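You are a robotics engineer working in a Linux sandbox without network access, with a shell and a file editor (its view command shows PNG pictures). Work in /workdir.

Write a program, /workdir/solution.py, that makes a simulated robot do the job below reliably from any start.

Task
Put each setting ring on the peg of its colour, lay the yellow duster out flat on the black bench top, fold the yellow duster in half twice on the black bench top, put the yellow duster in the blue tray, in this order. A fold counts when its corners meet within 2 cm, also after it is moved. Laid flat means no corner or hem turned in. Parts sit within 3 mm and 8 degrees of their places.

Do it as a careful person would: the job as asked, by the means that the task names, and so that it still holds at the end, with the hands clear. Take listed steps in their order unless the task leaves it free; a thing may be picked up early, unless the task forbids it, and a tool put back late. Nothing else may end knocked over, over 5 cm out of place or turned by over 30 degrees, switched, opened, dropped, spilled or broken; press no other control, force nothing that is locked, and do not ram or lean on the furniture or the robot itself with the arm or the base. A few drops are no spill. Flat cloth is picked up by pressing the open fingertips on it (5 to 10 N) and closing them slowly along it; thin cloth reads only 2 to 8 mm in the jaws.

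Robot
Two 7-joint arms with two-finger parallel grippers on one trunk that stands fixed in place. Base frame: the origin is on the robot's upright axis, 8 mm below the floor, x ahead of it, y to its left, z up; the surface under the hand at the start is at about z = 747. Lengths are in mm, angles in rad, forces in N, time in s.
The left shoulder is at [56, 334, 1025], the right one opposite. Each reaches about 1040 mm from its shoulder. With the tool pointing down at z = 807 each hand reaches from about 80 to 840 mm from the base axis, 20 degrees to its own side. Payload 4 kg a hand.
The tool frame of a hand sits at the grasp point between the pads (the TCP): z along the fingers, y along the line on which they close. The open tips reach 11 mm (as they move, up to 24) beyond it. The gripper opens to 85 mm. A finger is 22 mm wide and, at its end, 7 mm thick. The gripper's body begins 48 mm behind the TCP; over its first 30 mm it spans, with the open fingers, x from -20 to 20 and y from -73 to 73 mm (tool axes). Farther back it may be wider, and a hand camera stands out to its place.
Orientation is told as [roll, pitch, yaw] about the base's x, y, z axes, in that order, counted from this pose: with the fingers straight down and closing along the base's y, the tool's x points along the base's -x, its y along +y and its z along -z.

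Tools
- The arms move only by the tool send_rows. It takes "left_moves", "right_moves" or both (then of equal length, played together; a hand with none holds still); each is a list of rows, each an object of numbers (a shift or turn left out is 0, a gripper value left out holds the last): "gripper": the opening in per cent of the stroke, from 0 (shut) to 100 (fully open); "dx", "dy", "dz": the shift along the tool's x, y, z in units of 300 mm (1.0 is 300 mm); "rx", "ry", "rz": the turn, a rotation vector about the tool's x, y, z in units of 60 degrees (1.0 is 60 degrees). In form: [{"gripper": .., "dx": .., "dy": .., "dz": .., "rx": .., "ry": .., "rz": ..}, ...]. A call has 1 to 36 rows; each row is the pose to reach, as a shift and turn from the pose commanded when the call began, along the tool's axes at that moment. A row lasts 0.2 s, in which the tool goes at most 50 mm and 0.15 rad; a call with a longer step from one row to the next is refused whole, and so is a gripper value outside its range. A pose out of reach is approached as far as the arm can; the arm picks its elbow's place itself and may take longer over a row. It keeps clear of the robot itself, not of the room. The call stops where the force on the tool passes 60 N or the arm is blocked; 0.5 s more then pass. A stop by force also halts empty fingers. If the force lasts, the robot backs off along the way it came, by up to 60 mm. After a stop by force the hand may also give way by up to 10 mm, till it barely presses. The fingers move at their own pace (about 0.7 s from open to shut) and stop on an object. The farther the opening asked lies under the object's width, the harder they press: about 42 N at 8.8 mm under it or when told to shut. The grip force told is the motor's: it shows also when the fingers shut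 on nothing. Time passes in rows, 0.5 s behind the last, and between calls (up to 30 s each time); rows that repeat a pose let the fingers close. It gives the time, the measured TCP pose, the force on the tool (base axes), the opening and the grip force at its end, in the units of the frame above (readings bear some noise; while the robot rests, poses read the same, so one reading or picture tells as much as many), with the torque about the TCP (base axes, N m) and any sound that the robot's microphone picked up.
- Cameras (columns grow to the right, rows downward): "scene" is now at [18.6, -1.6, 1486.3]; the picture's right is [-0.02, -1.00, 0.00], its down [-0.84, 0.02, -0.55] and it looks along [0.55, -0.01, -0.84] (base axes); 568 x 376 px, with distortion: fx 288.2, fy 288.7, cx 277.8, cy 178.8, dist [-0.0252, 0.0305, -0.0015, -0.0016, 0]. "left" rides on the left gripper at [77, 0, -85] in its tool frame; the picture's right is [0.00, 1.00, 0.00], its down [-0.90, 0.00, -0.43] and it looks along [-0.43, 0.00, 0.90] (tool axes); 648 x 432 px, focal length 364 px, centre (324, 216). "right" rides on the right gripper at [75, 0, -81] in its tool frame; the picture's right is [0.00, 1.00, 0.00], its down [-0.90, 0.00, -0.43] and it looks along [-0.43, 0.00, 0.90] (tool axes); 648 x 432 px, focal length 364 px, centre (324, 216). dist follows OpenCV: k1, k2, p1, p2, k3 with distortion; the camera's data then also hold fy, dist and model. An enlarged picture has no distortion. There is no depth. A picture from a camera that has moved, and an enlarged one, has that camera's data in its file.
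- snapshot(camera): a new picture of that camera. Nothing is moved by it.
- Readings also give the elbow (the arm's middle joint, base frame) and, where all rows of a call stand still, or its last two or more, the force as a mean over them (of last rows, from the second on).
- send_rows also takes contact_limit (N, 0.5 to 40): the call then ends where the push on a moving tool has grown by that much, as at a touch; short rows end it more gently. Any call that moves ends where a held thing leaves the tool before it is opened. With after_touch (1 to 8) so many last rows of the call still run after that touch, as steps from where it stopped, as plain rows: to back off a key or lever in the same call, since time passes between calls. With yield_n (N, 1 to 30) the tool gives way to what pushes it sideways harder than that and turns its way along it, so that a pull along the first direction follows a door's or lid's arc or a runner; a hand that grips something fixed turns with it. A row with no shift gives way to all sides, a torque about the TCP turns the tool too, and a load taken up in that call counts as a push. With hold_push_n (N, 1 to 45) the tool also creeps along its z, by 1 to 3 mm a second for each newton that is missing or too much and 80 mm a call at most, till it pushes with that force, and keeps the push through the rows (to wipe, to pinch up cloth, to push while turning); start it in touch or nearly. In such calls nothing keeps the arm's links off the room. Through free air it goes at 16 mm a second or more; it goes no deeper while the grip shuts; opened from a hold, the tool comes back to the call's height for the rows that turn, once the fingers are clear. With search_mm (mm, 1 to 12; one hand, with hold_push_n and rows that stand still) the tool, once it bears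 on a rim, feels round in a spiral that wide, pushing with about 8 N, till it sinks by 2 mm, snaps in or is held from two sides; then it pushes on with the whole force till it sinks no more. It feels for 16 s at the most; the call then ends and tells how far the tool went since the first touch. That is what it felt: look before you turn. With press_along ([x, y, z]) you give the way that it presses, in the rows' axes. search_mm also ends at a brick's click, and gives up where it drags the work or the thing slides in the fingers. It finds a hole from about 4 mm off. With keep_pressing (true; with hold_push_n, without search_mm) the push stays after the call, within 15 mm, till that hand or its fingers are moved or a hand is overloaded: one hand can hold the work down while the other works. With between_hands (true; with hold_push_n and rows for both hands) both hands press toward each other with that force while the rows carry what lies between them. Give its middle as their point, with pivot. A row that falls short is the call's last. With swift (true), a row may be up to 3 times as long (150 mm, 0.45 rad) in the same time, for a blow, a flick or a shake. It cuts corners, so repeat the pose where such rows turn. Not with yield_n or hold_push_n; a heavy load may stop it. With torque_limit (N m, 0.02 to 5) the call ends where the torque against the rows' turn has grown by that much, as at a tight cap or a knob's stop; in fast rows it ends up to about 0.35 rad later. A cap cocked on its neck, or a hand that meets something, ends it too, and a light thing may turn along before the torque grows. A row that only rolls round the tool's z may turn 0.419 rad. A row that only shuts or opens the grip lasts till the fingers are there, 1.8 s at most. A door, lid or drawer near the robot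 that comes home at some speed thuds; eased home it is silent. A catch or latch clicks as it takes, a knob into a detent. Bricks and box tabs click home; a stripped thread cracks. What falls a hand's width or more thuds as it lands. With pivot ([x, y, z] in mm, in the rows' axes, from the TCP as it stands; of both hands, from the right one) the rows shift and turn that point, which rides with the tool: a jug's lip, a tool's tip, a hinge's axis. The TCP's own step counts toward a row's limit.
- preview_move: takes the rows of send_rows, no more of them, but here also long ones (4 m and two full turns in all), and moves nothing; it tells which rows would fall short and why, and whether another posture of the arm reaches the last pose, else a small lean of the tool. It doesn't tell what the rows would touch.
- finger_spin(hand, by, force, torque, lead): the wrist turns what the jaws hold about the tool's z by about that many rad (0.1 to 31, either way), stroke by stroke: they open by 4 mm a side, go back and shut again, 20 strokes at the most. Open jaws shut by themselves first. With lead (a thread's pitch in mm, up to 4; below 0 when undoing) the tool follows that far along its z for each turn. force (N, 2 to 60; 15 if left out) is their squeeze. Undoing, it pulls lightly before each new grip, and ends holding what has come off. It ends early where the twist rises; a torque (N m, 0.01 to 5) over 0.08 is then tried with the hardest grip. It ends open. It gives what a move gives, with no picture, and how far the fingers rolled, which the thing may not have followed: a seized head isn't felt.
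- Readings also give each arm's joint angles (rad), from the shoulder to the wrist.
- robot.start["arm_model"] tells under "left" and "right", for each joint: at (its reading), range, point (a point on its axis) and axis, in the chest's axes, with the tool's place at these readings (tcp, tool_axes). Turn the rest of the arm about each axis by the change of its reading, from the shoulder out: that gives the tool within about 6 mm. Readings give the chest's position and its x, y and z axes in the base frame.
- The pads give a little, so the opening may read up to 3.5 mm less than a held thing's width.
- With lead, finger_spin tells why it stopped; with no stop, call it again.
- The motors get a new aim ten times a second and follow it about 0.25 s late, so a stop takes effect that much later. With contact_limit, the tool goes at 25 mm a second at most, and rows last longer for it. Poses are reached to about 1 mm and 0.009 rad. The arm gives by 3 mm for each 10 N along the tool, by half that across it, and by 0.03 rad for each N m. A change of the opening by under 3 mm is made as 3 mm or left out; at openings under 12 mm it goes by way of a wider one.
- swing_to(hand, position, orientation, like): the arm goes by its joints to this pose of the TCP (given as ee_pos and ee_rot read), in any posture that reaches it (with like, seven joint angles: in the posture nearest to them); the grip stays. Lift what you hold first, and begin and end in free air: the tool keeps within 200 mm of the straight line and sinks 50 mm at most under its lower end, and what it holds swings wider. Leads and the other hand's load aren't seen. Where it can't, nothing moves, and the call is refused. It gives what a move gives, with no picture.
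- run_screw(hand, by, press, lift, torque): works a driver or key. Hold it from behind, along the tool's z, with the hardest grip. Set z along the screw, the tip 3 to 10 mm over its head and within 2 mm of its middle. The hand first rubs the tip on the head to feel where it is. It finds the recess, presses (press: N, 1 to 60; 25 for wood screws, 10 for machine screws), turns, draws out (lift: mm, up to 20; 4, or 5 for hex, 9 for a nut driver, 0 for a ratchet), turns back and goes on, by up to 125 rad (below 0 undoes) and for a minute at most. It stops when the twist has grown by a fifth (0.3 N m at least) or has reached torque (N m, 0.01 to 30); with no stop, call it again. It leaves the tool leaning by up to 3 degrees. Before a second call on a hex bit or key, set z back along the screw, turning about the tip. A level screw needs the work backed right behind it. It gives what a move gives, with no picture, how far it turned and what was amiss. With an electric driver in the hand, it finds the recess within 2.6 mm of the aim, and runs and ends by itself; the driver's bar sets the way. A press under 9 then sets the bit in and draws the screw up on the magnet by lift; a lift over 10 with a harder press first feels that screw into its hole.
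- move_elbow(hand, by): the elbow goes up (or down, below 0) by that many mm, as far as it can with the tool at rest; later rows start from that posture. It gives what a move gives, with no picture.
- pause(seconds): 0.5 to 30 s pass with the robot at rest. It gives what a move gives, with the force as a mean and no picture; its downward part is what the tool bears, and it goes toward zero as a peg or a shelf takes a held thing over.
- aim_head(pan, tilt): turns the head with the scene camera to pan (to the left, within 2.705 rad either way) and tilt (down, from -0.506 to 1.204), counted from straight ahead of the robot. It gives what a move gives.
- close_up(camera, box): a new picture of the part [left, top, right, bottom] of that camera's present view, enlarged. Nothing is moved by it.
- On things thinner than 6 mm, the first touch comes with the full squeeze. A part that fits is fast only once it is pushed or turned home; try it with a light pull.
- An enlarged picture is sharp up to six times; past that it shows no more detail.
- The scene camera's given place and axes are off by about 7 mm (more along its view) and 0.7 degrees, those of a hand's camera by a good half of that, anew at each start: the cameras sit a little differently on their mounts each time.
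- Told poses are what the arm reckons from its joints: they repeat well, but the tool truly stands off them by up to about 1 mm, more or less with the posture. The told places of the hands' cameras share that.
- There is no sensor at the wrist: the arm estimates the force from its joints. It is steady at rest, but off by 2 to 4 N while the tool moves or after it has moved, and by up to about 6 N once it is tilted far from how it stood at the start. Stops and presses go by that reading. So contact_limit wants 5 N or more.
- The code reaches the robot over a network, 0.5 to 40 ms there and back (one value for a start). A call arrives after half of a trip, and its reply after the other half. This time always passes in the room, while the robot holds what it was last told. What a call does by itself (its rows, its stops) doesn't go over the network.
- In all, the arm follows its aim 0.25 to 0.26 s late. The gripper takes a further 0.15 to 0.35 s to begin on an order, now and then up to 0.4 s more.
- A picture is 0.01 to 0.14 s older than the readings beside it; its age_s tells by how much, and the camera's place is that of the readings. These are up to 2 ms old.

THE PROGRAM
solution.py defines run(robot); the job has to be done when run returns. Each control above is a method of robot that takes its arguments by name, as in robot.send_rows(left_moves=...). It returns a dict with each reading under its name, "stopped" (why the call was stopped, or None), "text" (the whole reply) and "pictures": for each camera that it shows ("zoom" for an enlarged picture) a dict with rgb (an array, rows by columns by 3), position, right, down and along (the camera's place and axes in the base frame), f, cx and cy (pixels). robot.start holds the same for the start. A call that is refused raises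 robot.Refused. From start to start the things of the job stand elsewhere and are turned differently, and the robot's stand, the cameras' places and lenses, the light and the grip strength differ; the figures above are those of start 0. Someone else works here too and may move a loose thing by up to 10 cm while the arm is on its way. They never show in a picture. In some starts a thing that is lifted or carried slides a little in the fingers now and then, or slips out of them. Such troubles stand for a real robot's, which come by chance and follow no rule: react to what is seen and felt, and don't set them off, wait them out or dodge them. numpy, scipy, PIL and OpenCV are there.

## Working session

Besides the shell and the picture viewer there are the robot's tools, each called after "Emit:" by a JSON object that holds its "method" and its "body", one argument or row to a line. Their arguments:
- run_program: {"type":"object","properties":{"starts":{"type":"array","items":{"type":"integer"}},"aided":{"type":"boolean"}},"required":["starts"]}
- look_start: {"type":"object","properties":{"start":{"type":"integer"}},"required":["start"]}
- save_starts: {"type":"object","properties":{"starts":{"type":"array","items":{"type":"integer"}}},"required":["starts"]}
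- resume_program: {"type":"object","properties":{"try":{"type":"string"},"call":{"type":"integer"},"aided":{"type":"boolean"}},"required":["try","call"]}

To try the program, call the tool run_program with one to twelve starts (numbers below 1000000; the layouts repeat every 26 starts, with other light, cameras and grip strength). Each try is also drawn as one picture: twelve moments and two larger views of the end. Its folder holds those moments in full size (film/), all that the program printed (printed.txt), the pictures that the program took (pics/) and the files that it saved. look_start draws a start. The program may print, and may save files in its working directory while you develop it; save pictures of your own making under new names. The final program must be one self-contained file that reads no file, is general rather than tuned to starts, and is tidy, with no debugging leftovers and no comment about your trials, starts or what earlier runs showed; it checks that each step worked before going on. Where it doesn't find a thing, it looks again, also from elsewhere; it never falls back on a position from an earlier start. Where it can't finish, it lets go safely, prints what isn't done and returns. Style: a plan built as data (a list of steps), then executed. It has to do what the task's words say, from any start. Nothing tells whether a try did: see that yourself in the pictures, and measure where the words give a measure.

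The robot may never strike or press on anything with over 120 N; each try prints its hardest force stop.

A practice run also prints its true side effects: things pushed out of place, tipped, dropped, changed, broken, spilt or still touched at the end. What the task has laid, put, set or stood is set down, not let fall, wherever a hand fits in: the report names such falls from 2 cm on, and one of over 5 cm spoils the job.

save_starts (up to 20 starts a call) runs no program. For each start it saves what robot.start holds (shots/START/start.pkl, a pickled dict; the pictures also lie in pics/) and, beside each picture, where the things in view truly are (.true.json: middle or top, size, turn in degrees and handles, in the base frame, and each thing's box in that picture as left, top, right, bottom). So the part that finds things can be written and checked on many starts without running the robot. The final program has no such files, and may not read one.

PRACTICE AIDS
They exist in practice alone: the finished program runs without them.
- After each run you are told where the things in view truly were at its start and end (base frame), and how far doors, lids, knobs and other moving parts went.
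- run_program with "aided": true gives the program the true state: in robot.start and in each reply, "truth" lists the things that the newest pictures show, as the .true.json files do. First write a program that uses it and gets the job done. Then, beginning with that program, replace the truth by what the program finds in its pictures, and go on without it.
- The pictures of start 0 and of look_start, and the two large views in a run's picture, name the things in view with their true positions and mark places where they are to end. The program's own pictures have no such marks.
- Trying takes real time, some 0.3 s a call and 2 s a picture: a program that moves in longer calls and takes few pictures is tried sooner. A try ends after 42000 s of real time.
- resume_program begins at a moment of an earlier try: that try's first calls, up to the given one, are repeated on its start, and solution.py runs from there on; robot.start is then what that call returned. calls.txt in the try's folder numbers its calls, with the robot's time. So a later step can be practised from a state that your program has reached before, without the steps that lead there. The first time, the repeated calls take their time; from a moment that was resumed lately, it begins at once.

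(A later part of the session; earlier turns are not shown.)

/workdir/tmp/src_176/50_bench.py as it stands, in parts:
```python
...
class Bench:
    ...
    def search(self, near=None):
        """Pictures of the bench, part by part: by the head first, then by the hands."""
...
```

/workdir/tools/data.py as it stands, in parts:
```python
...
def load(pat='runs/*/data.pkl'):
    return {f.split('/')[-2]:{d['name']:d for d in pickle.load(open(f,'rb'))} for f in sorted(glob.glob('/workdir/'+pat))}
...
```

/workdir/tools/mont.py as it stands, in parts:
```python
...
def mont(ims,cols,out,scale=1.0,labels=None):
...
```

Emit:
{"method": "run_program", "body": {
  "starts": [16,17,18,19,20,21,22,23,24,25],
  "aided": false
}}

```text
start 16: the program ran to its end; ended at 2163 s after 1025 calls; force stops 0; side effects: none; picture: runs/176_start16/film.png
truly, at the start (base frame, mm): wooden peg stand middle [712.0, 391.0, 756.0], turned 94.0 degrees; white-banded setting ring middle [550.0, 397.0, 744.0], turned 92.0 degrees; blue-banded setting ring middle [463.0, 253.0, 744.0], turned 161.0 degrees; green-banded setting ring middle [616.0, 162.0, 744.0], turned -133.0 degrees; red-banded setting ring middle [352.0, 325.0, 744.0], turned -49.0 degrees; yellow duster middle [825.0, 29.0, 756.0], its own corners [[750.0, 85.0, 738.0], [702.0, -43.0, 738.0], [921.0, 15.0, 738.0], [911.0, 149.0, 738.0]], 29% lying open; black bench top top [673.0, 50.0, 737.0], turned -87.0 degrees; tray top [602.0, -308.0, 741.0], turned -69.0 degrees
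truly, at the end (base frame, mm): wooden peg stand middle [712.0, 391.0, 756.0], turned 93.0 degrees; white-banded setting ring middle [717.0, 306.0, 762.0], turned 42.0 degrees; blue-banded setting ring middle [715.0, 356.0, 762.0], turned -135.0 degrees; green-banded setting ring middle [711.0, 411.0, 762.0], turned -63.0 degrees; red-banded setting ring middle [708.0, 471.0, 762.0], turned -2.0 degrees; yellow duster middle [606.0, -330.0, 747.0], its own corners [[494.0, -287.0, 753.0], [494.0, -289.0, 746.0], [495.0, -286.0, 746.0], [499.0, -279.0, 742.0]], 25% lying open; black bench top top [673.0, 50.0, 737.0], turned -87.0 degrees; tray top [604.0, -319.0, 741.0], turned -66.0 degrees; blue tray middle [604.0, -319.0, 749.0], turned -66.0 degrees
Could not put the white ring on its peg this time: the white ring is no longer where it was seen
Could not fold the duster in half this time: the corners of the first fold do not meet
Could not fold the duster in half this time: the corners of the first fold do not meet
Could not put the duster in the tray this time: the folds have come apart
Could not put the duster in the tray this time: the folds have come apart
Could not lay the duster out flat this time: the duster slipped out of the fingers
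All steps are done.

start 17: the program ran to its end; ended at 5738 s after 2599 calls; force stops 0; side effects: none; picture: runs/176_start17/film.png
truly, at the start (base frame, mm): wooden peg stand middle [603.0, 454.0, 756.0], turned -84.0 degrees; white-banded setting ring middle [399.0, 544.0, 744.0], turned -117.0 degrees; blue-banded setting ring middle [479.0, 416.0, 744.0], turned -31.0 degrees; green-banded setting ring middle [423.0, 379.0, 744.0], turned 156.0 degrees; red-banded setting ring middle [781.0, 431.0, 744.0], turned -116.0 degrees; yellow duster middle [764.0, 73.0, 756.0], its own corners [[668.0, 103.0, 741.0], [676.0, -31.0, 737.0], [863.0, 75.0, 737.0], [766.0, 199.0, 737.0]], 28% lying open; black bench top top [621.0, 100.0, 737.0], turned -87.0 degrees; tray top [578.0, -297.0, 741.0], turned -57.0 degrees; orange rubber stop middle [470.0, 817.0, 745.0], turned -87.0 degrees; brass thumb nut middle [535.0, 821.0, 745.0], turned -87.0 degrees; brass thumb nut middle [600.0, 825.0, 745.0], turned -87.0 degrees; black clamp bar middle [561.0, 888.0, 742.0], turned -88.0 degrees
truly, at the end (base frame, mm): wooden peg stand middle [603.0, 454.0, 756.0], turned -84.0 degrees; white-banded setting ring middle [595.0, 539.0, 762.0], turned -87.0 degrees; blue-banded setting ring middle [600.0, 489.0, 762.0], turned 15.0 degrees; green-banded setting ring middle [605.0, 434.0, 762.0], turned -155.0 degrees; red-banded setting ring middle [611.0, 374.0, 762.0], turned -73.0 degrees; yellow duster middle [616.0, -53.0, 743.0], its own corners [[569.0, 58.0, 740.0], [559.0, 51.0, 740.0], [557.0, 49.0, 748.0], [569.0, 52.0, 739.0]], 25% lying open; black bench top top [621.0, 100.0, 737.0], turned -87.0 degrees; tray top [613.0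, -330.0, 741.0], turned -53.0 degrees; blue tray middle [613.0, -330.0, 749.0], turned -53.0 degrees
Could not put the blue ring on its peg this time: the ring did not go down the peg
Could not put the duster in the tray this time: the folds have come apart
Could not lay the duster out flat this time: the fingers did not catch the cloth
Could not fold the duster in half again this time: the corners of the second fold do not meet
Could not fold the duster in half this time: the corners of the first fold do not meet
Could not fold the duster in half again this time: the corners of the second fold do not meet
Could not fold the duster in half again this time: the corners of the second fold do not meet
Could not put the duster in the tray this time: the hand would come too near to the wall
Could not put the duster in the tray this time: the hand would come too near to the wall
Could not put the duster in the tray this time: the folds have come apart
Could not lay the duster out flat this time: the fingers did not catch the cloth
Could not fold the duster in half again this time: the corners of the second fold do not meet
Could not fold the duster in half this time: the corners of the first fold do not meet
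Could not fold the duster in half this time: the fingers did not catch the cloth
Could not fold the duster in half this time: the duster no longer lies flat
Could not put the duster in the tray this time: the hand would come too near to the wall
Could not put the duster in the tray this time: the duster lies out of the hands' reach
Not done: lay the duster out flat; fold the duster in half; fold the duster in half again; put the duster in the tray; see that the rings are still on their pegs

start 18: the program ran to its end; ended at 939 s after 473 calls; force stops 0; side effects: none; picture: runs/176_start18/film.png
truly, at the start (base frame, mm): wooden peg stand middle [507.0, 169.0, 751.0], turned -160.0 degrees; white-banded setting ring middle [371.0, 271.0, 739.0], turned 44.0 degrees; blue-banded setting ring middle [516.0, 274.0, 739.0], turned -138.0 degrees; green-banded setting ring middle [634.0, 437.0, 739.0], turned -1.0 degrees; red-banded setting ring middle [655.0, 374.0, 739.0], turned 176.0 degrees; yellow duster middle [754.0, -90.0, 752.0], its own corners [[679.0, -64.0, 738.0], [660.0, -170.0, 733.0], [799.0, -68.0, 759.0], [780.0, 50.0, 733.0]], 24% lying open; black bench top top [653.0, -48.0, 732.0], turned -86.0 degrees; tray top [729.0, -386.0, 736.0], turned -67.0 degrees; blue tray middle [729.0, -386.0, 745.0], turned -67.0 degrees
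truly, at the end (base frame, mm): wooden peg stand middle [506.0, 169.0, 751.0], turned -160.0 degrees; white-banded setting ring middle [586.0, 198.0, 757.0], turned 39.0 degrees; blue-banded setting ring middle [539.0, 181.0, 757.0], turned -137.0 degrees; green-banded setting ring middle [487.0, 162.0, 757.0], turned -10.0 degrees; red-banded setting ring middle [431.0, 142.0, 757.0], turned 145.0 degrees; yellow duster middle [735.0, -385.0, 743.0], its own corners [[635.0, -331.0, 751.0], [632.0, -326.0, 737.0], [625.0, -333.0, 741.0], [632.0, -334.0, 753.0]], 25% lying open; black bench top top [653.0, -48.0, 732.0], turned -86.0 degrees; tray top [729.0, -386.0, 736.0], turned -67.0 degrees; brass thumb nut middle [363.0, 709.0, 740.0], turned -86.0 degrees; orange rubber stop middle [496.0, 668.0, 741.0], turned -86.0 degrees
Could not put the green ring on its peg this time: the green ring has shifted in the fingers
Could not put the red ring on its peg this time: stopped in row 4 (left hand): the held thing left the tool; the commanded pose is now the measured one
Could not fold the duster in half again this time: the corners of the second fold do not meet
All steps are done.

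start 19: the program ran to its end; ended at 1817 s after 881 calls; force stops 0; side effects: none; picture: runs/176_start19/film.png
truly, at the start (base frame, mm): wooden peg stand middle [733.0, 403.0, 752.0], turned 170.0 degrees; white-banded setting ring middle [594.0, 268.0, 740.0], turned 58.0 degrees; blue-banded setting ring middle [599.0, 501.0, 740.0], turned -133.0 degrees; green-banded setting ring middle [424.0, 294.0, 740.0], turned -71.0 degrees; red-banded setting ring middle [543.0, 328.0, 740.0], turned -30.0 degrees; yellow duster middle [761.0, 57.0, 753.0], its own corners [[665.0, 100.0, 734.0], [675.0, -42.0, 734.0], [811.0, 76.0, 734.0], [786.0, 182.0, 734.0]], 24% lying open; black bench top top [664.0, 61.0, 733.0], turned -85.0 degrees; tray top [637.0, -302.0, 737.0], turned -108.0 degrees; blue tray middle [637.0, -302.0, 746.0], turned -108.0 degrees; orange rubber stop middle [487.0, 772.0, 742.0], turned -85.0 degrees; brass thumb nut middle [552.0, 778.0, 741.0], turned -85.0 degrees
truly, at the end (base frame, mm): wooden peg stand middle [733.0, 402.0, 752.0], turned 170.0 degrees; white-banded setting ring middle [817.0, 388.0, 758.0], turned 71.0 degrees; blue-banded setting ring middle [768.0, 396.0, 758.0], turned -133.0 degrees; green-banded setting ring middle [713.0, 406.0, 758.0], turned -62.0 degrees; red-banded setting ring middle [654.0, 416.0, 758.0], turned -18.0 degrees; yellow duster middle [624.0, -305.0, 742.0], its own corners [[559.0, -205.0, 739.0], [566.0, -202.0, 739.0], [555.0, -205.0, 747.0], [556.0, -207.0, 746.0]], 25% lying open; black bench top top [664.0, 61.0, 733.0], turned -85.0 degrees; tray top [637.0, -302.0, 737.0], turned -108.0 degrees; blue tray middle [637.0, -302.0, 746.0], turned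 -108.0 degrees
Could not put the green ring on its peg this time: stopped in row 5 (left hand): the held thing left the tool; the commanded pose is now the measured one
Could not fold the duster in half this time: the corners of the first fold do not meet
Could not lay the duster out flat this time: the fingers did not catch the cloth
Could not lay the duster out flat this time: stopped in row 3 (right hand): the held thing left the tool; the commanded pose is now the measured one
Could not fold the duster in half again this time: the corners of the second fold do not meet
All steps are done.

start 20: the program ran to its end; ended at 416 s after 238 calls; force stops 0; side effects: none; picture: runs/176_start20/film.png
truly, at the start (base frame, mm): wooden peg stand middle [756.0, 334.0, 755.0], turned 171.0 degrees; white-banded setting ring middle [422.0, 291.0, 743.0], turned 170.0 degrees; blue-banded setting ring middle [711.0, 135.0, 743.0], turned 162.0 degrees; green-banded setting ring middle [583.0, 441.0, 743.0], turned -120.0 degrees; red-banded setting ring middle [558.0, -1.0, 743.0], turned -146.0 degrees; yellow duster middle [758.0, -14.0, 761.0], its own corners [[686.0, 27.0, 737.0], [690.0, -107.0, 737.0], [805.0, 4.0, 794.0], [726.0, 129.0, 746.0]], 20% lying open; black bench top top [655.0, -54.0, 736.0], turned -88.0 degrees; tray top [771.0, -342.0, 740.0], turned -60.0 degrees; blue tray middle [771.0, -342.0, 749.0], turned -60.0 degrees; orange rubber stop middle [520.0, 667.0, 745.0], turned -88.0 degrees; brass thumb nut middle [585.0, 669.0, 744.0], turned -88.0 degrees
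truly, at the end (base frame, mm): wooden peg stand middle [756.0, 334.0, 755.0], turned 171.0 degrees; white-banded setting ring middle [840.0, 321.0, 761.0], turned 96.0 degrees; blue-banded setting ring middle [791.0, 329.0, 761.0], turned -153.0 degrees; green-banded setting ring middle [736.0, 337.0, 761.0], turned -130.0 degrees; red-banded setting ring middle [677.0, 347.0, 761.0], turned -111.0 degrees; yellow duster middle [773.0, -354.0, 745.0], its own corners [[655.0, -321.0, 741.0], [657.0, -325.0, 743.0], [655.0, -329.0, 747.0], [665.0, -323.0, 749.0]], 25% lying open; black bench top top [655.0, -54.0, 736.0], turned -88.0 degrees; tray top [771.0, -342.0, 740.0], turned -60.0 degrees; brass thumb nut middle [388.0, 712.0, 744.0], turned -88.0 degrees; orange rubber stop middle [520.0, 667.0, 745.0], turned -88.0 degrees
All steps are done.

start 21: the program ran to its end; ended at 505 s after 290 calls; force stops 0; side effects: none; picture: runs/176_start21/film.png
truly, at the start (base frame, mm): wooden peg stand middle [754.0, 88.0, 766.0], turned -171.0 degrees; white-banded setting ring middle [413.0, 89.0, 754.0], turned -162.0 degrees; blue-banded setting ring middle [554.0, 306.0, 754.0], turned -42.0 degrees; green-banded setting ring middle [480.0, 392.0, 754.0], turned 30.0 degrees; red-banded setting ring middle [695.0, 232.0, 754.0], turned 119.0 degrees; yellow duster middle [759.0, -171.0, 766.0], its own corners [[685.0, -107.0, 748.0], [652.0, -241.0, 748.0], [804.0, -199.0, 748.0], [775.0, -65.0, 753.0]], 26% lying open; black bench top top [683.0, -105.0, 747.0], turned -92.0 degrees; tray top [568.0, -379.0, 751.0], turned -60.0 degrees; blue tray middle [568.0, -379.0, 759.0], turned -60.0 degrees
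truly, at the end (base frame, mm): wooden peg stand middle [755.0, 87.0, 766.0], turned -171.0 degrees; white-banded setting ring middle [839.0, 100.0, 772.0], turned -157.0 degrees; blue-banded setting ring middle [789.0, 93.0, 772.0], turned -57.0 degrees; green-banded setting ring middle [735.0, 84.0, 772.0], turned 0.0 degrees; red-banded setting ring middle [676.0, 75.0, 772.0], turned 105.0 degrees; yellow duster middle [560.0, -375.0, 755.0], its own corners [[581.0, -257.0, 754.0], [568.0, -255.0, 759.0], [575.0, -255.0, 758.0], [585.0, -259.0, 754.0]], 26% lying open; black bench top top [683.0, -105.0, 747.0], turned -92.0 degrees; tray top [568.0, -379.0, 751.0], turned -60.0 degrees; blue tray middle [568.0, -379.0, 759.0], turned -60.0 degrees; brass thumb nut middle [465.0, 676.0, 755.0], turned -92.0 degrees
All steps are done.

start 22: the program ran to its end; ended at 498 s after 286 calls; force stops 0; side effects: none; picture: runs/176_start22/film.png
truly, at the start (base frame, mm): wooden peg stand middle [779.0, 282.0, 761.0], turned -142.0 degrees; white-banded setting ring middle [579.0, 360.0, 749.0], turned -13.0 degrees; blue-banded setting ring middle [532.0, 74.0, 749.0], turned 105.0 degrees; green-banded setting ring middle [404.0, 128.0, 749.0], turned -135.0 degrees; red-banded setting ring middle [593.0, -21.0, 749.0], turned 76.0 degrees; yellow duster middle [726.0, -123.0, 765.0], its own corners [[653.0, -82.0, 743.0], [659.0, -222.0, 743.0], [767.0, -112.0, 806.0], [672.0, -7.0, 749.0]], 20% lying open; black bench top top [714.0, -96.0, 742.0], turned -87.0 degrees; tray top [657.0, -405.0, 746.0], turned -106.0 degrees; blue tray middle [657.0, -405.0, 754.0], turned -106.0 degrees
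truly, at the end (base frame, mm): wooden peg stand middle [779.0, 282.0, 761.0], turned -142.0 degrees; white-banded setting ring middle [846.0, 334.0, 767.0], turned -16.0 degrees; blue-banded setting ring middle [807.0, 303.0, 767.0], turned 131.0 degrees; green-banded setting ring middle [763.0, 270.0, 767.0], turned -109.0 degrees; red-banded setting ring middle [716.0, 233.0, 767.0], turned 107.0 degrees; yellow duster middle [645.0, -411.0, 750.0], its own corners [[584.0, -309.0, 754.0], [579.0, -311.0, 752.0], [579.0, -310.0, 750.0], [582.0, -310.0, 747.0]], 26% lying open; black bench top top [714.0, -96.0, 742.0], turned -87.0 degrees; tray top [657.0, -405.0, 746.0], turned -106.0 degrees; brass thumb nut middle [428.0, 664.0, 750.0], turned -87.0 degrees; blue tray middle [657.0, -405.0, 754.0], turned -106.0 degrees; blue push knob middle [419.0, 733.0, 755.0], turned -87.0 degrees
Could not put the white ring on its peg this time: the white ring has shifted in the fingers
Could not put the red ring on its peg this time: the red ring has shifted in the fingers
All steps are done.

start 23: the program ran to its end; ended at 476 s after 253 calls; force stops 0; side effects: none; picture: runs/176_start23/film.png
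truly, at the start (base frame, mm): wooden peg stand middle [732.0, 161.0, 757.0], turned 57.0 degrees; blue-banded setting ring middle [415.0, -32.0, 745.0], turned -45.0 degrees; green-banded setting ring middle [388.0, 146.0, 745.0], turned -48.0 degrees; red-banded setting ring middle [580.0, 74.0, 745.0], turned -139.0 degrees; yellow duster middle [804.0, -162.0, 758.0], its own corners [[730.0, -133.0, 739.0], [720.0, -261.0, 739.0], [854.0, -153.0, 739.0], [748.0, -75.0, 741.0]], 24% lying open; black bench top top [686.0, -157.0, 738.0], turned -86.0 degrees; tray top [698.0, -421.0, 742.0], turned -101.0 degrees; blue tray middle [698.0, -421.0, 751.0], turned -101.0 degrees; orange rubber stop middle [528.0, 559.0, 747.0], turned -86.0 degrees; brass thumb nut middle [593.0, 563.0, 746.0], turned -86.0 degrees
truly, at the end (base frame, mm): wooden peg stand middle [732.0, 167.0, 757.0], turned 56.0 degrees; white-banded setting ring middle [684.0, 97.0, 763.0], turned 73.0 degrees; blue-banded setting ring middle [713.0, 137.0, 763.0], turned 18.0 degrees; green-banded setting ring middle [743.0, 183.0, 763.0], turned -2.0 degrees; red-banded setting ring middle [776.0, 233.0, 763.0], turned -103.0 degrees; yellow duster middle [693.0, -426.0, 746.0], its own corners [[619.0, -332.0, 748.0], [614.0, -335.0, 748.0], [614.0, -335.0, 746.0], [622.0, -333.0, 743.0]], 25% lying open; black bench top top [686.0, -157.0, 738.0], turned -86.0 degrees; tray top [698.0, -421.0, 742.0], turned -101.0 degrees; brass thumb nut middle [395.0, 600.0, 746.0], turned -86.0 degrees; blue push knob middle [385.0, 670.0, 751.0], turned -86.0 degrees; brass thumb nut middle [593.0, 563.0, 746.0], turned -86.0 degrees; slide table middle [485.0, 672.0, 749.0], turned -89.0 degrees
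All steps are done.

start 24: the program ran to its end; ended at 415 s after 247 calls; force stops 0; side effects: none; picture: runs/176_start24/film.png
truly, at the start (base frame, mm): wooden peg stand middle [680.0, 201.0, 766.0], turned -91.0 degrees; white-banded setting ring middle [727.0, 378.0, 754.0], turned -47.0 degrees; blue-banded setting ring middle [854.0, 96.0, 754.0], turned -98.0 degrees; green-banded setting ring middle [525.0, 116.0, 754.0], turned 118.0 degrees; red-banded setting ring middle [423.0, 61.0, 754.0], turned -161.0 degrees; yellow duster middle [706.0, -143.0, 769.0], its own corners [[641.0, -74.0, 748.0], [592.0, -200.0, 748.0], [770.0, -156.0, 748.0], [752.0, -28.0, 748.0]], 23% lying open; black bench top top [647.0, -141.0, 747.0], turned -97.0 degrees; tray top [551.0, -480.0, 751.0], turned -121.0 degrees; blue tray middle [551.0, -480.0, 760.0], turned -121.0 degrees
truly, at the end (base frame, mm): wooden peg stand middle [678.0, 202.0, 766.0], turned -92.0 degrees; white-banded setting ring middle [681.0, 287.0, 772.0], turned -107.0 degrees; blue-banded setting ring middle [679.0, 237.0, 772.0], turned -138.0 degrees; green-banded setting ring middle [678.0, 182.0, 772.0], turned 95.0 degrees; red-banded setting ring middle [676.0, 122.0, 772.0], turned -172.0 degrees; yellow duster middle [539.0, -482.0, 756.0], its own corners [[509.0, -365.0, 752.0], [504.0, -372.0, 754.0], [499.0, -368.0, 757.0], [502.0, -369.0, 760.0]], 26% lying open; black bench top top [647.0, -141.0, 747.0], turned -97.0 degrees; tray top [551.0, -480.0, 751.0], turned -121.0 degrees; blue tray middle [551.0, -480.0, 760.0], turned -121.0 degrees; brass thumb nut middle [499.0, 656.0, 755.0], turned -97.0 degrees; orange rubber stop middle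 [622.0, 591.0, 756.0], turned -97.0 degrees
All steps are done.

start 25: the program ran to its end; ended at 3034 s after 1412 calls; force stops 0; side effects: none; picture: runs/176_start25/film.png
truly, at the start (base frame, mm): wooden peg stand middle [388.0, 302.0, 760.0], turned 24.0 degrees; white-banded setting ring middle [701.0, 146.0, 748.0], turned -80.0 degrees; blue-banded setting ring middle [700.0, 279.0, 748.0], turned 134.0 degrees; green-banded setting ring middle [588.0, 163.0, 748.0], turned -74.0 degrees; red-banded setting ring middle [635.0, 105.0, 748.0], turned 67.0 degrees; yellow duster middle [761.0, -69.0, 765.0], its own corners [[684.0, -20.0, 742.0], [690.0, -172.0, 742.0], [802.0, -53.0, 773.0], [709.0, 38.0, 742.0]], 21% lying open; black bench top top [638.0, -89.0, 741.0], turned -87.0 degrees; tray top [631.0, -445.0, 745.0], turned -89.0 degrees
truly, at the end (base frame, mm): wooden peg stand middle [388.0, 303.0, 760.0], turned 24.0 degrees; white-banded setting ring middle [309.0, 269.0, 766.0], turned 177.0 degrees; blue-banded setting ring middle [356.0, 288.0, 766.0], turned 132.0 degrees; green-banded setting ring middle [406.0, 311.0, 766.0], turned -58.0 degrees; red-banded setting ring middle [460.0, 335.0, 766.0], turned 89.0 degrees; yellow duster middle [634.0, -437.0, 751.0], its own corners [[566.0, -346.0, 758.0], [562.0, -348.0, 759.0], [559.0, -337.0, 750.0], [567.0, -335.0, 746.0]], 25% lying open; black bench top top [638.0, -89.0, 741.0], turned -87.0 degrees; tray top [631.0, -445.0, 745.0], turned -89.0 degrees; brass thumb nut middle [362.0, 674.0, 749.0], turned -87.0 degrees; orange rubber stop middle [495.0, 630.0, 750.0], turned -87.0 degrees; blue tray middle [631.0, -445.0, 754.0], turned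 -89.0 degrees; blue push knob middle [354.0, 744.0, 754.0], turned -87.0 degrees
Could not fold the duster in half again this time: the corners of the second fold do not meet
Could not lay the duster out flat this time: the fingers did not catch the cloth
Could not fold the duster in half again this time: the corners of the second fold do not meet
Could not lay the duster out flat this time: the duster slipped out of the fingers
Could not fold the duster in half again this time: the corners of the second fold do not meet
Could not fold the duster in half again this time: the corners of the second fold do not meet
Could not lay the duster out flat this time: the duster slipped out of the fingers
All steps are done.
```

```bash
cd /workdir; python3 - <<'E'
import numpy as np, itertools
D={16:([[494,-287,753],[494,-289,746],[495,-286,746],[499,-279,742]],(606,-330),(604,-319),-66,(602,-308)),
17:([[569,58,740],[559,51,740],[557,49,748],[569,52,739]],(616,-53),(613,-330),-53,(578,-297)),
18:([[635,-331,751],[632,-326,737],[625,-333,741],[632,-334,753]],(735,-385),(729,-386),-67,(729,-386)),
19:([[559,-205,739],[566,-202,739],[555,-205,747],[556,-207,746]],(624,-305),(637,-302),-108,(637,-302)),
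20:([[655,-321,741],[657,-325,743],[655,-329,747],[665,-323,749]],(773,-354),(771,-342),-60,(771,-342)),
21:([[581,-257,754],[568,-255,759],[575,-255,758],[585,-259,754]],(560,-375),(568,-379),-60,(568,-379)),
22:([[584,-309,754],[579,-311,752],[579,-310,750],[582,-310,747]],(645,-411),(657,-405),-106,(657,-405)),
23:([[619,-332,748],[614,-335,748],[614,-335,746],[622,-333,743]],(693,-426),(698,-421),-101,(698,-421)),
24:([[509,-365,752],[504,-372,754],[499,-368,757],[502,-369,760]],(539,-482),(551,-480),-121,(551,-480)),
25:([[566,-346,758],[562,-348,759],[559,-337,750],[567,-335,746]],(634,-437),(631,-445),-89,(631,-445))}
for s,(C,m,t,a,t0) in D.items():
    C=np.array(C,float); a=np.radians(a); R=np.array([[np.cos(a),np.sin(a)],[-np.sin(a),np.cos(a)]])
    print(s,'gap3d %.1f'%max(np.linalg.norm(p-q) for p,q in itertools.combinations(C,2)),'corner in tray frame %.0f'%np.abs((C[:,:2]-t)@R.T).max(),'middle off %.0f'%np.linalg.norm(np.subtract(m,t)),'tray moved %.0f'%np.linalg.norm(np.subtract(t,t0)))
E
ls runs/176_start17 runs/176_start17/film; ls runs/176_start17/pics | wc -l
```

```text
16 gap3d 14.5 corner in tray frame 88 middle off 11 tray moved 11
17 gap3d 17.0 corner in tray frame 337 middle off 277 tray moved 48
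18 gap3d 17.9 corner in tray frame 93 middle off 6 tray moved 0
19 gap3d 13.9 corner in tray frame 108 middle off 13 tray moved 0
20 gap3d 13.0 corner in tray frame 94 middle off 12 tray moved 0
21 gap3d 18.2 corner in tray frame 107 middle off 9 tray moved 0
22 gap3d 7.3 corner in tray frame 101 middle off 13 tray moved 0
23 gap3d 9.6 corner in tray frame 99 middle off 7 tray moved 0
24 gap3d 11.6 corner in tray frame 102 middle off 12 tray moved 0
25 gap3d 19.1 corner in tray frame 111 middle off 9 tray moved 0
runs/176_start17:
calls.txt
film
film.png
pics
printed.txt
solution.py

runs/176_start17/film:
00_0s.png
01_3484s.png
02_3995s.png
03_4406s.png
04_4805s.png
05_5012s.png
06_5311s.png
07_5419s.png
08_5534s.png
09_5617s.png
10_5685s.png
11_5738s.png
1394
```

View /workdir/runs/176_start17/film.png

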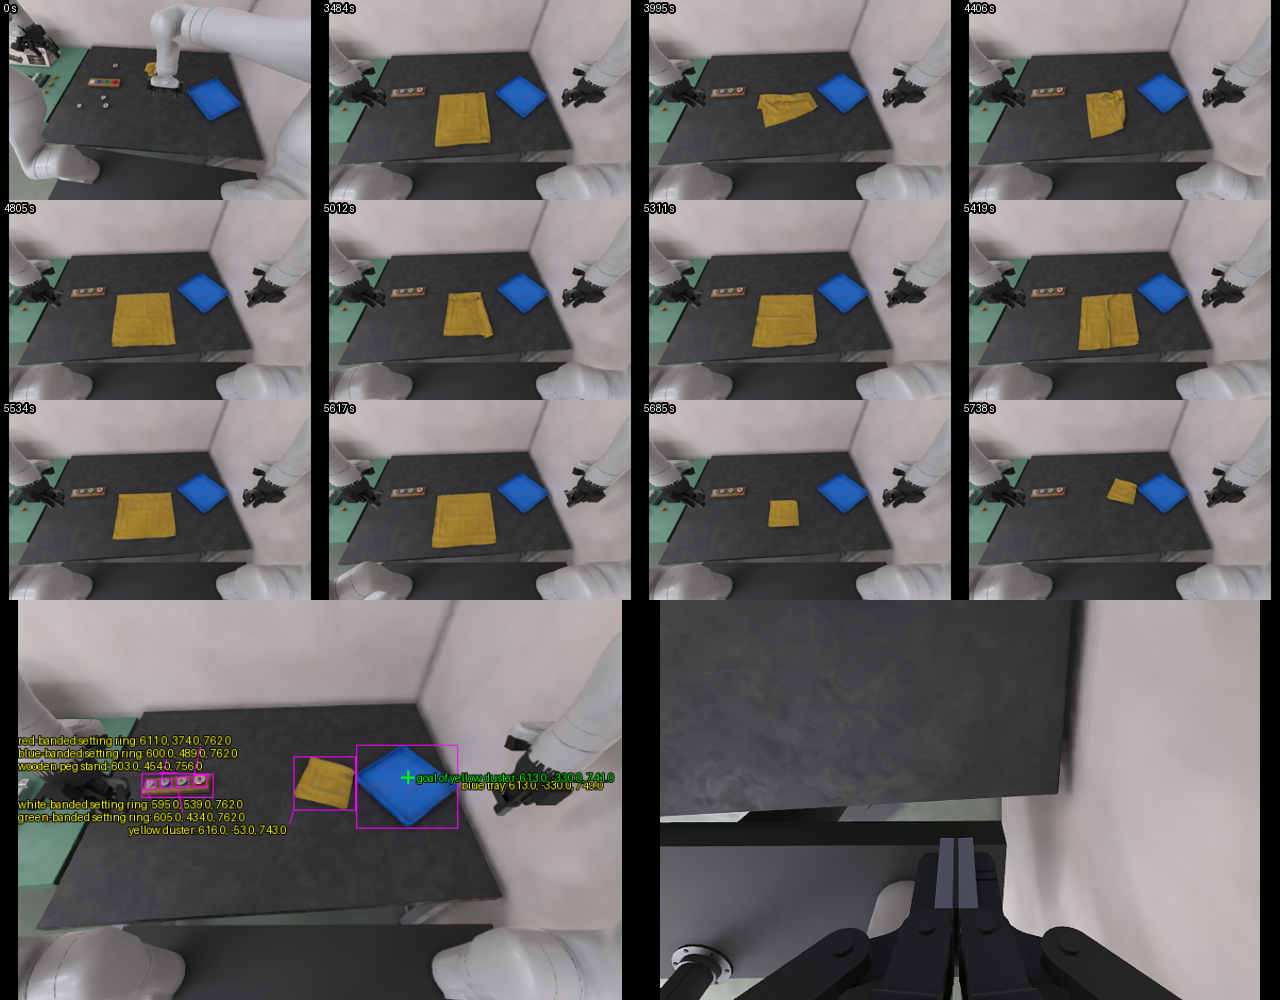

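```bash
cd /workdir; tail -60 runs/176_start20/calls.txt | cut -c1-200; ls runs/176_start20/pics | tail -40; cat tools/mont.py
```

```text
179 320.2 s send_rows
180 320.2 s snapshot
181 320.3 s close_up
182 320.4 s snapshot
183 320.5 s close_up
184 325.1 s send_rows
185 327.9 s send_rows
186 327.9 s close_up
187 329.9 s send_rows
188 333.6 s send_rows
189 339.5 s send_rows
190 347.4 s send_rows
191 348.7 s send_rows
192 350.0 s send_rows
193 353.8 s send_rows
194 353.9 s snapshot
195 353.9 s close_up
196 358.3 s send_rows
197 360.9 s send_rows
198 360.9 s close_up
199 362.0 s send_rows
200 362.8 s send_rows
201 366.7 s send_rows
202 366.7 s snapshot
203 366.8 s close_up
204 366.9 s close_up
205 367.6 s send_rows
206 370.4 s send_rows
207 370.4 s snapshot
208 373.2 s send_rows
209 373.2 s snapshot
210 373.3 s close_up
211 377.1 s send_rows
212 379.8 s send_rows
213 379.9 s close_up
214 381.0 s send_rows
215 383.1 s send_rows
216 385.7 s send_rows
217 385.7 s close_up
218 387.6 s send_rows
219 387.7 s close_up
220 390.0 s send_rows
221 390.1 s close_up
222 393.6 s send_rows
223 393.6 s close_up
224 394.6 s send_rows
225 395.9 s send_rows
226 397.2 s send_rows
227 400.8 s send_rows
228 400.8 s close_up
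229 402.4 s send_rows
230 405.2 s send_rows
231 405.2 s snapshot
232 408.1 s send_rows
233 408.1 s snapshot
234 408.1 s close_up
235 409.7 s send_rows
236 413.0 s send_rows
237 413.0 s snapshot
238 416.3 s send_rows
217_zoom.json
217_zoom.png
226_scene.json
226_scene.png
227_zoom.json
227_zoom.png
230_zoom.json
230_zoom.png
234_scene.json
234_scene.png
235_zoom.json
235_zoom.png
236_zoom.json
236_zoom.png
239_right.json
239_right.png
241_scene.json
241_scene.png
242_zoom.json
242_zoom.png
245_zoom.json
245_zoom.png
249_zoom.json
249_zoom.png
251_zoom.json
251_zoom.png
253_zoom.json
253_zoom.png
256_zoom.json
256_zoom.png
261_zoom.json
261_zoom.png
264_right.json
264_right.png
266_scene.json
266_scene.png
267_zoom.json
267_zoom.png
270_left.json
270_left.png
import sys,cv2,numpy as np
def mont(ims,cols,out,scale=1.0,labels=None):
    ims=[cv2.imread(i) if isinstance(i,str) else i for i in ims]
    h=max(i.shape[0] for i in ims);w=max(i.shape[1] for i in ims)
    rows=(len(ims)+cols-1)//cols
    M=np.zeros((rows*h,cols*w,3),np.uint8)
    for k,i in enumerate(ims):
        i=i.copy()
        if labels: cv2.putText(i,str(labels[k]),(5,20),0,0.6,(0,255,255),2)
        M[k//cols*h:k//cols*h+i.shape[0],k%cols*w:k%cols*w+i.shape[1]]=i
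    if scale!=1: M=cv2.resize(M,None,fx=scale,fy=scale,interpolation=cv2.INTER_AREA if scale<1 else cv2.INTER_CUBIC)
    cv2.imwrite(out,M)
if __name__=='__main__':
    mont(sys.argv[4:],int(sys.argv[2]),sys.argv[1],float(sys.argv[3]),labels=['/'.join(a.split('/')[-2:]) for a in sys.argv[4:]])
```

```bash
cd /workdir; cat src/70_cloth.py | sed -n '/^def finger_room/,$p'
```

```text
def finger_room(bench, xy):
    """How far a place is from the stand and from the tray's rim."""
    return min(gap([bench.outlines["stand"]], xy), abs(gap([bench.outlines["tray"]], xy)))


def choose_grips(bench, spots, orders=None, turns=(0.0,), swing=0.0):
    """Shares out the spots (a place and the heading of the ridge to raise there) among the hands,
    which are to turn by `swing` afterwards. Returns the pose in which each hand pinches; None if
    the arms cannot do it."""
    def choices(hand, xy, ridge):
        for flip, turn, lean in itertools.product((0, np.pi), turns, np.linspace(-0.6, 0.6, 9)):
            yaw = wound(hand, xy, ridge + flip + turn)
            p = tip_pose(xy, bench.z + 11 * abs(np.sin(lean)), yaw, lean * toward(yaw))
            reach = min(ease(hand, p), ease(hand, shifted(p, dz=CLEAR_HEIGHT)), bench.arms.wall_room(p))
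            if reach > 0:
                twist = abs(yaw + swing - easy_yaw(hand, xy))
                yield comfort(reach) - 150 * abs(lean) - 90 * abs(turn) - 3 * twist, p

    best, grips = -np.inf, None
    if min(finger_room(bench, xy) for xy, _ in spots) < 20:
        return None
    for order in orders or itertools.permutations(HANDS, len(spots)):
        for picks in itertools.product(*(choices(h, *spot) for h, spot in zip(order, spots))):
            merit, poses = sum(m for m, _ in picks), {h: p for h, (_, p) in zip(order, picks)}
            if merit > best:
                raised = {h: shifted(p, dz=LARGEST_SIDE / 2) for h, p in poses.items()}
                room = min(apart(poses), apart(raised))
                merit += comfort(room + 15) + 0.05 * min(room - 100, 0)
                if merit > best and room > 0:
                    best, grips = merit, poses
    return grips


def check_unmoved(bench, name, colour, height):
    """Makes sure that nothing of a thing shows outside the outline by which the hands are led."""
    outline, z = bench.outlines[name], bench.z + height
    middle, half = box_round(outline).mean(axis=0), np.ptp(outline, axis=0).max() / 2 + 100
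    plan = Plan(bench.eyes.close("scene", middle, z, half), middle, half, z, 0.7)
    strayed = plan.coloured(colour) & ~plan.shaped(plan.inside(outline), cv2.MORPH_DILATE, 16 + 2 * height)
    strayed &= ~plan.shaped(plan.inside(bench.outlines["stand"]), cv2.MORPH_DILATE, 60)
    for point, inward in bench.edges:
        strayed &= (plan.grid - point) @ inward > 0
    DBG('  strayed', plan.area(strayed))
    if plan.patches(strayed, 400 + 50 * height):
        raise Setback(f"the {name} is no longer where it was seen")


def touch_down(bench, grips, span):
    """Presses the fingertips, `span` apart, on the cloth."""
    if grips is None:
        raise Spoilt("the duster lies out of the hands' reach")
    DBG('  grips', *[(h, tip_of(p)[:2], np.degrees(p[3:])) for h, p in grips.items()], apart(grips))
    arms = bench.arms
    bench.go({h: shifted(p, dz=50) for h, p in grips.items()}, opening=span)
    for hand in grips:
        arms.raise_elbow(hand)
    arms.follow({h: [shifted(p, dz=30), shifted(p, dz=2)] for h, p in grips.items()}, step=5, contact_limit=9)
    check_unmoved(bench, "duster", "yellow", 2)
    if any(arms.position(h)[2] > p[2] + 27 for h, p in grips.items()):
        raise Setback("the fingers met something above the cloth")
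    arms.grip(grips, span, span, span, hold_push_n=PRESS)


def leaving(at):
    """The stations by which open fingers leave the edge that they have laid down."""
    return [at._replace(xy=at.xy + 45 * np.tan(at.lean) * toward(at.way), height=height)
            for height in (at.height + 45, CLEAR_HEIGHT)]


class Carry:
    """Hands that hold the duster and lead it, as one, along the heading `way`."""

    def __init__(self, bench, hands, way):
        self.bench, self.arms, self.way = bench, bench.arms, way
        grips = {h: self.arms.pose(h) for h in hands}
        tips = {h: tip_of(p)[:2] for h, p in grips.items()}
        self.start = np.mean(list(tips.values()), axis=0)
        self.aside = {h: (xy - self.start) @ left_of(toward(way)) for h, xy in tips.items()}
        self.yaws = {h: p[3] - way for h, p in grips.items()}
        self.splay = self.toe = 0.0

    @property
    def span(self):
        return np.ptp(list(self.aside.values()))

    def widen(self, span):
        self.aside = {h: np.sign(aside) * span / 2 for h, aside in self.aside.items()}

    def stretch(self, at, most):
        """Moves the hands apart till the cloth between them is taut, and eases it again."""
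        if self.span < most:
            self.widen(most)
            self.through(at, step=3, contact_limit=7)
            self.widen(dist(*(tip_of(self.arms.pose(h)) for h in HANDS)) - 12)
            DBG('  span', self.span)

    def poses(self, at):
        """The hands' poses at a station, and how well they suit the arms."""
        ahead, left = toward(at.way), left_of(toward(at.way))
        for splay in np.arange(0, self.splay + 0.01, 0.05):
            found = {h: within_reach(h, at.xy + aside * left, self.bench.z + at.height,
                                     at.way + self.yaws[h] - self.toe * np.sign(aside),
                                     at.lean * ahead + splay * np.sign(aside) * left)
                     for h, aside in self.aside.items()}
            poses = {h: p for h, (_, p) in found.items()}
            if not self.splay or apart(poses) > 15:
                break
        room = min(apart(poses) + 20, *map(self.arms.wall_room, poses.values()))
        return poses, sum(merit for merit, _ in found.values()) + comfort(room)

    def through(self, *stations, step=30, **options):
        poses = [self.poses(at)[0] for at in stations]
        self.arms.follow({h: [p[h] for p in poses] for h in self.aside}, step=step, slack=45, **options)
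        self.way = stations[-1].way
        if min(map(self.arms.width, self.aside)) < EMPTY:
            raise Setback("the duster slipped out of the fingers")

    def let_go(self, at, opening=34):
        self.arms.grip(list(self.aside), opening)
        self.bench.put_back = None
        clear = [self.poses(station)[0] for station in leaving(at)]
        self.arms.follow({h: [p[h] for p in clear] for h in self.aside})


def runway(bench, length, lead, lean, middle, way):
    """The stations by which cloth that hangs `length` long is laid round `middle`, with the hands
    ending `lead` beyond it. The hem is first drawn over the bench's front edge, which combs out
    its corners, or else brushed onto the top at a shallow angle."""
    end, uphill = middle + lead * toward(way), bench.front[1] @ toward(way)
    if uphill > 0.8:
        outside = (bench.onto_bench(end) + 30 + 60 * lean) / uphill
        approach = [(outside, 1.05 * length + 10), (outside, 0.62 * length), (35, 25 + 0.05 * length)]
    else:
        touch = 1.25 * length
        approach = [(touch + 50, 1.05 * length + 5), (touch + 43, length - 8), (touch - 40, length - 25),
                    (0.75 * length + 13, 0.78 * length), (0.1 * length, 0.12 * length + 3)]
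    return [Station(end - back * toward(way), height, way, lean) for back, height in (*approach, (0, 14))]


def roominess(bench, middles, way, length, width):
    """A score for each of these middles: how clear of other things cloth would lie round it."""
    fine, coarse = np.linspace(-0.5, 0.5, 25), np.linspace(-0.4, 0.4, 7)
    under = np.vstack([grid_of(fine, (-0.5, 0.5)), grid_of((-0.5, 0.5), fine), grid_of(coarse, coarse)])
    points = middles[:, None] + under * (length, width) @ [toward(way), left_of(toward(way))]
    free = bench.room("duster")(points).min(axis=1)
    return comfort(free - 5) + 10 * np.minimum(free - 5, 0)


def choose_runway(carry, length, width, stations_for, way, turn):
    """Where to lay the hanging cloth: clear of other things, within reach, and as near to the
    middle of the workplace and to the heading `way` as that allows."""
    middles = grid_of(range(320, 700, 8), range(-280, 380, 10))
    options = []
    for off in np.arange(-turn, turn + 0.05, 0.1):
        brushed = roominess(carry.bench, middles - 40 * toward(way + off), way + off, length, width)
        merit = (roominess(carry.bench, middles, way + off, length, width) + 0.1 * brushed
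                 - 40 * abs(off) - 0.06 * np.linalg.norm(middles - WORK_PLACE, axis=1))
        options += [(merit[i], way + off, middles[i]) for i in np.argsort(-merit)[np.arange(20) ** 2]]
    best, stations = -np.inf, None
    for merit, way, middle in sorted(options, key=lambda option: -option[0])[:500]:
        if merit > best:
            trial = stations_for(middle, way)
            at_the_end = min(carry.poses(at)[1] for at in (trial[-1], *leaving(trial[-1])))
            merit += carry.poses(trial[0])[1] / 2 + at_the_end
            if merit > best:
                best, stations = merit, trial
    DBG('  runway', stations[-1].xy, np.degrees(stations[-1].way), best)
    return stations


def free_middle(bench):
    """The middle of a part of the workplace that has room for the duster."""
    middles = grid_of(range(380, 560, 20), range(-200, 200, 20))
    merit = roominess(bench, middles, 0, 300, 300) - 0.1 * np.linalg.norm(middles - WORK_PLACE, axis=1)
    return middles[merit.argmax()]


def lay_aside(bench):
    """Lays whatever cloth the hands still hold down on the bench."""
    arms = bench.arms
    held = {h: arms.pose(h) for h in HANDS if arms.holds(h)}
    for hand in set(HANDS) - set(held):
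        bench.go({hand: REST[hand]}, opening=34)
    if held:
        *xy, height = np.mean([tip_of(p) for p in held.values()], axis=0) - bench.z * UP
        middle = free_middle(bench)
        spread = [(middle - [130, 0], height), (middle + [min(height, 300) / 2, 0], 35)]
        way = [(to - xy, bench.z + up) for to, up in (spread if height > 75 else [(np.array(xy), 35)])]
        arms.follow({h: [within_reach(h, tip_of(p)[:2] + by, z, p[3], p[4:])[1] for by, z in way]
                     for h, p in held.items()}, step=25, slack=80)
        arms.grip(list(held), 34)
    bench.put_back = None


def bite_again(arms, hands):
    """Eases and shuts again the fingers that a kink in the cloth props open."""
    before = dict.fromkeys(hands, np.inf)
    for _ in range(3):
        before = {h: arms.width(h) for h in before
                  if arms.width(h) > ONE_RIDGE and abs(arms.width(h) - before[h]) > 0.5}
        if before:
            arms.grip(before, 13, 0, 0)
            DBG('  bite', *before.items(), [arms.width(h) for h in hands])


def take_up(bench, grips, way, span, layers=1):
    """Pinches up ridges of cloth by closing the pressed fingertips along it."""
    touch_down(bench, grips, span)
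    for openings in (np.arange(span, 12, -9), (0, 0, 0)):
        bench.arms.grip(grips, *openings, hold_push_n=PRESS)
    if layers == 1:
        bite_again(bench.arms, grips)
    DBG('  pinch', [bench.arms.width(h) for h in grips])
    if min(map(bench.arms.width, grips)) < EMPTY:
        bench.arms.grip(grips, span)
        bench.misses += 1
        raise Setback("the fingers did not catch the cloth")
    bench.put_back, bench.misses = partial(lay_aside, bench), 0
    return Carry(bench, grips, way)
```

```bash
cd /workdir; export PYTHONPATH=$PYTHONPATH:tools; cat runs/176_start20/pics/227_zoom.json; echo; cat > tools/lastflat.py <<'E'
import sys,glob,json,cv2,re,numpy as np
from mont import mont
def num(f): return int(re.search(r'/(\d+)_\w+\.png',f).group(1))
def yellow(im):
    h=cv2.cvtColor(im,cv2.COLOR_BGR2HSV); return (h[...,0]>14)&(h[...,0]<36)&(h[...,1]>120)&(h[...,2]>50)
flats=[];ends=[];lab=[]
for d in sys.argv[1:]:
    fs=sorted(glob.glob(d+'/pics/*.png'),key=num); names={num(f):f for f in fs}
    zs=[f for f in fs if f.endswith('zoom.png') and names.get(num(f)-1,'').endswith('scene.png')]
    def crop(f,pad=25):
        im=cv2.imread(f); m=yellow(im).astype(np.uint8); n,l,st,_=cv2.connectedComponentsWithStats(m); k=1+st[1:,4].argmax(); x,y,w,h,a=st[k]
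        s=max(w,h)+2*pad; c=cv2.getRectSubPix(im,(int(s),int(s*0.9)),(x+w/2,y+h/2)); return cv2.resize(c,(520,468),interpolation=cv2.INTER_CUBIC),l==k
    ends.append(crop(zs[-1],70)[0])
    for f in zs[::-1]:
        j=json.load(open(f[:-3]+'json')); c,m=crop(f)
        j=j.get('camera',j) if isinstance(j.get('camera'),dict) else j
        cs=max(cv2.findContours(m.astype(np.uint8),cv2.RETR_EXTERNAL,cv2.CHAIN_APPROX_NONE)[0],key=len)[:,0]
        ray=np.outer((cs[:,0]-j['cx'])/j['f'],j['right'])+np.outer((cs[:,1]-j['cy'])/j['f'],j['down'])+j['along']
        P=(np.array(j['position'])+ray*((742-j['position'][2])/ray[:,2])[:,None])[:,:2].astype(np.float32)
        if cv2.contourArea(P)>105000:
            print(d,num(f),round(cv2.contourArea(P)),np.round(cv2.minAreaRect(P)[1])); flats.append(c); break
    lab.append(d.split('_')[-1])
mont(flats,3,'tmp/a.png',1.0,lab); mont(ends,3,'tmp/b.png',1.0,lab)
E
python3 tools/lastflat.py runs/176_start{16,18,19,20,21,22,23,24,25}
```

```text
{"position": [21.4, 0.1, 1489.5], "right": [0.0011, -1.0, 0.0], "down": [-0.813, -0.0009, -0.5822], "along": [0.5822, 0.0006, -0.813], "f": 1209.9, "cx": 303.4, "cy": 9.5, "age_s": 0.036}
runs/176_start16 998 125545 [363. 361.]
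runs/176_start18 448 120937 [353. 355.]
runs/176_start19 858 125104 [360. 361.]
runs/176_start20 198 122999 [357. 358.]
runs/176_start21 250 131067 [366. 370.]
runs/176_start22 251 133135 [374. 369.]
runs/176_start23 215 125879 [359. 360.]
runs/176_start24 209 123782 [358. 356.]
runs/176_start25 1391 127720 [363. 362.]
```

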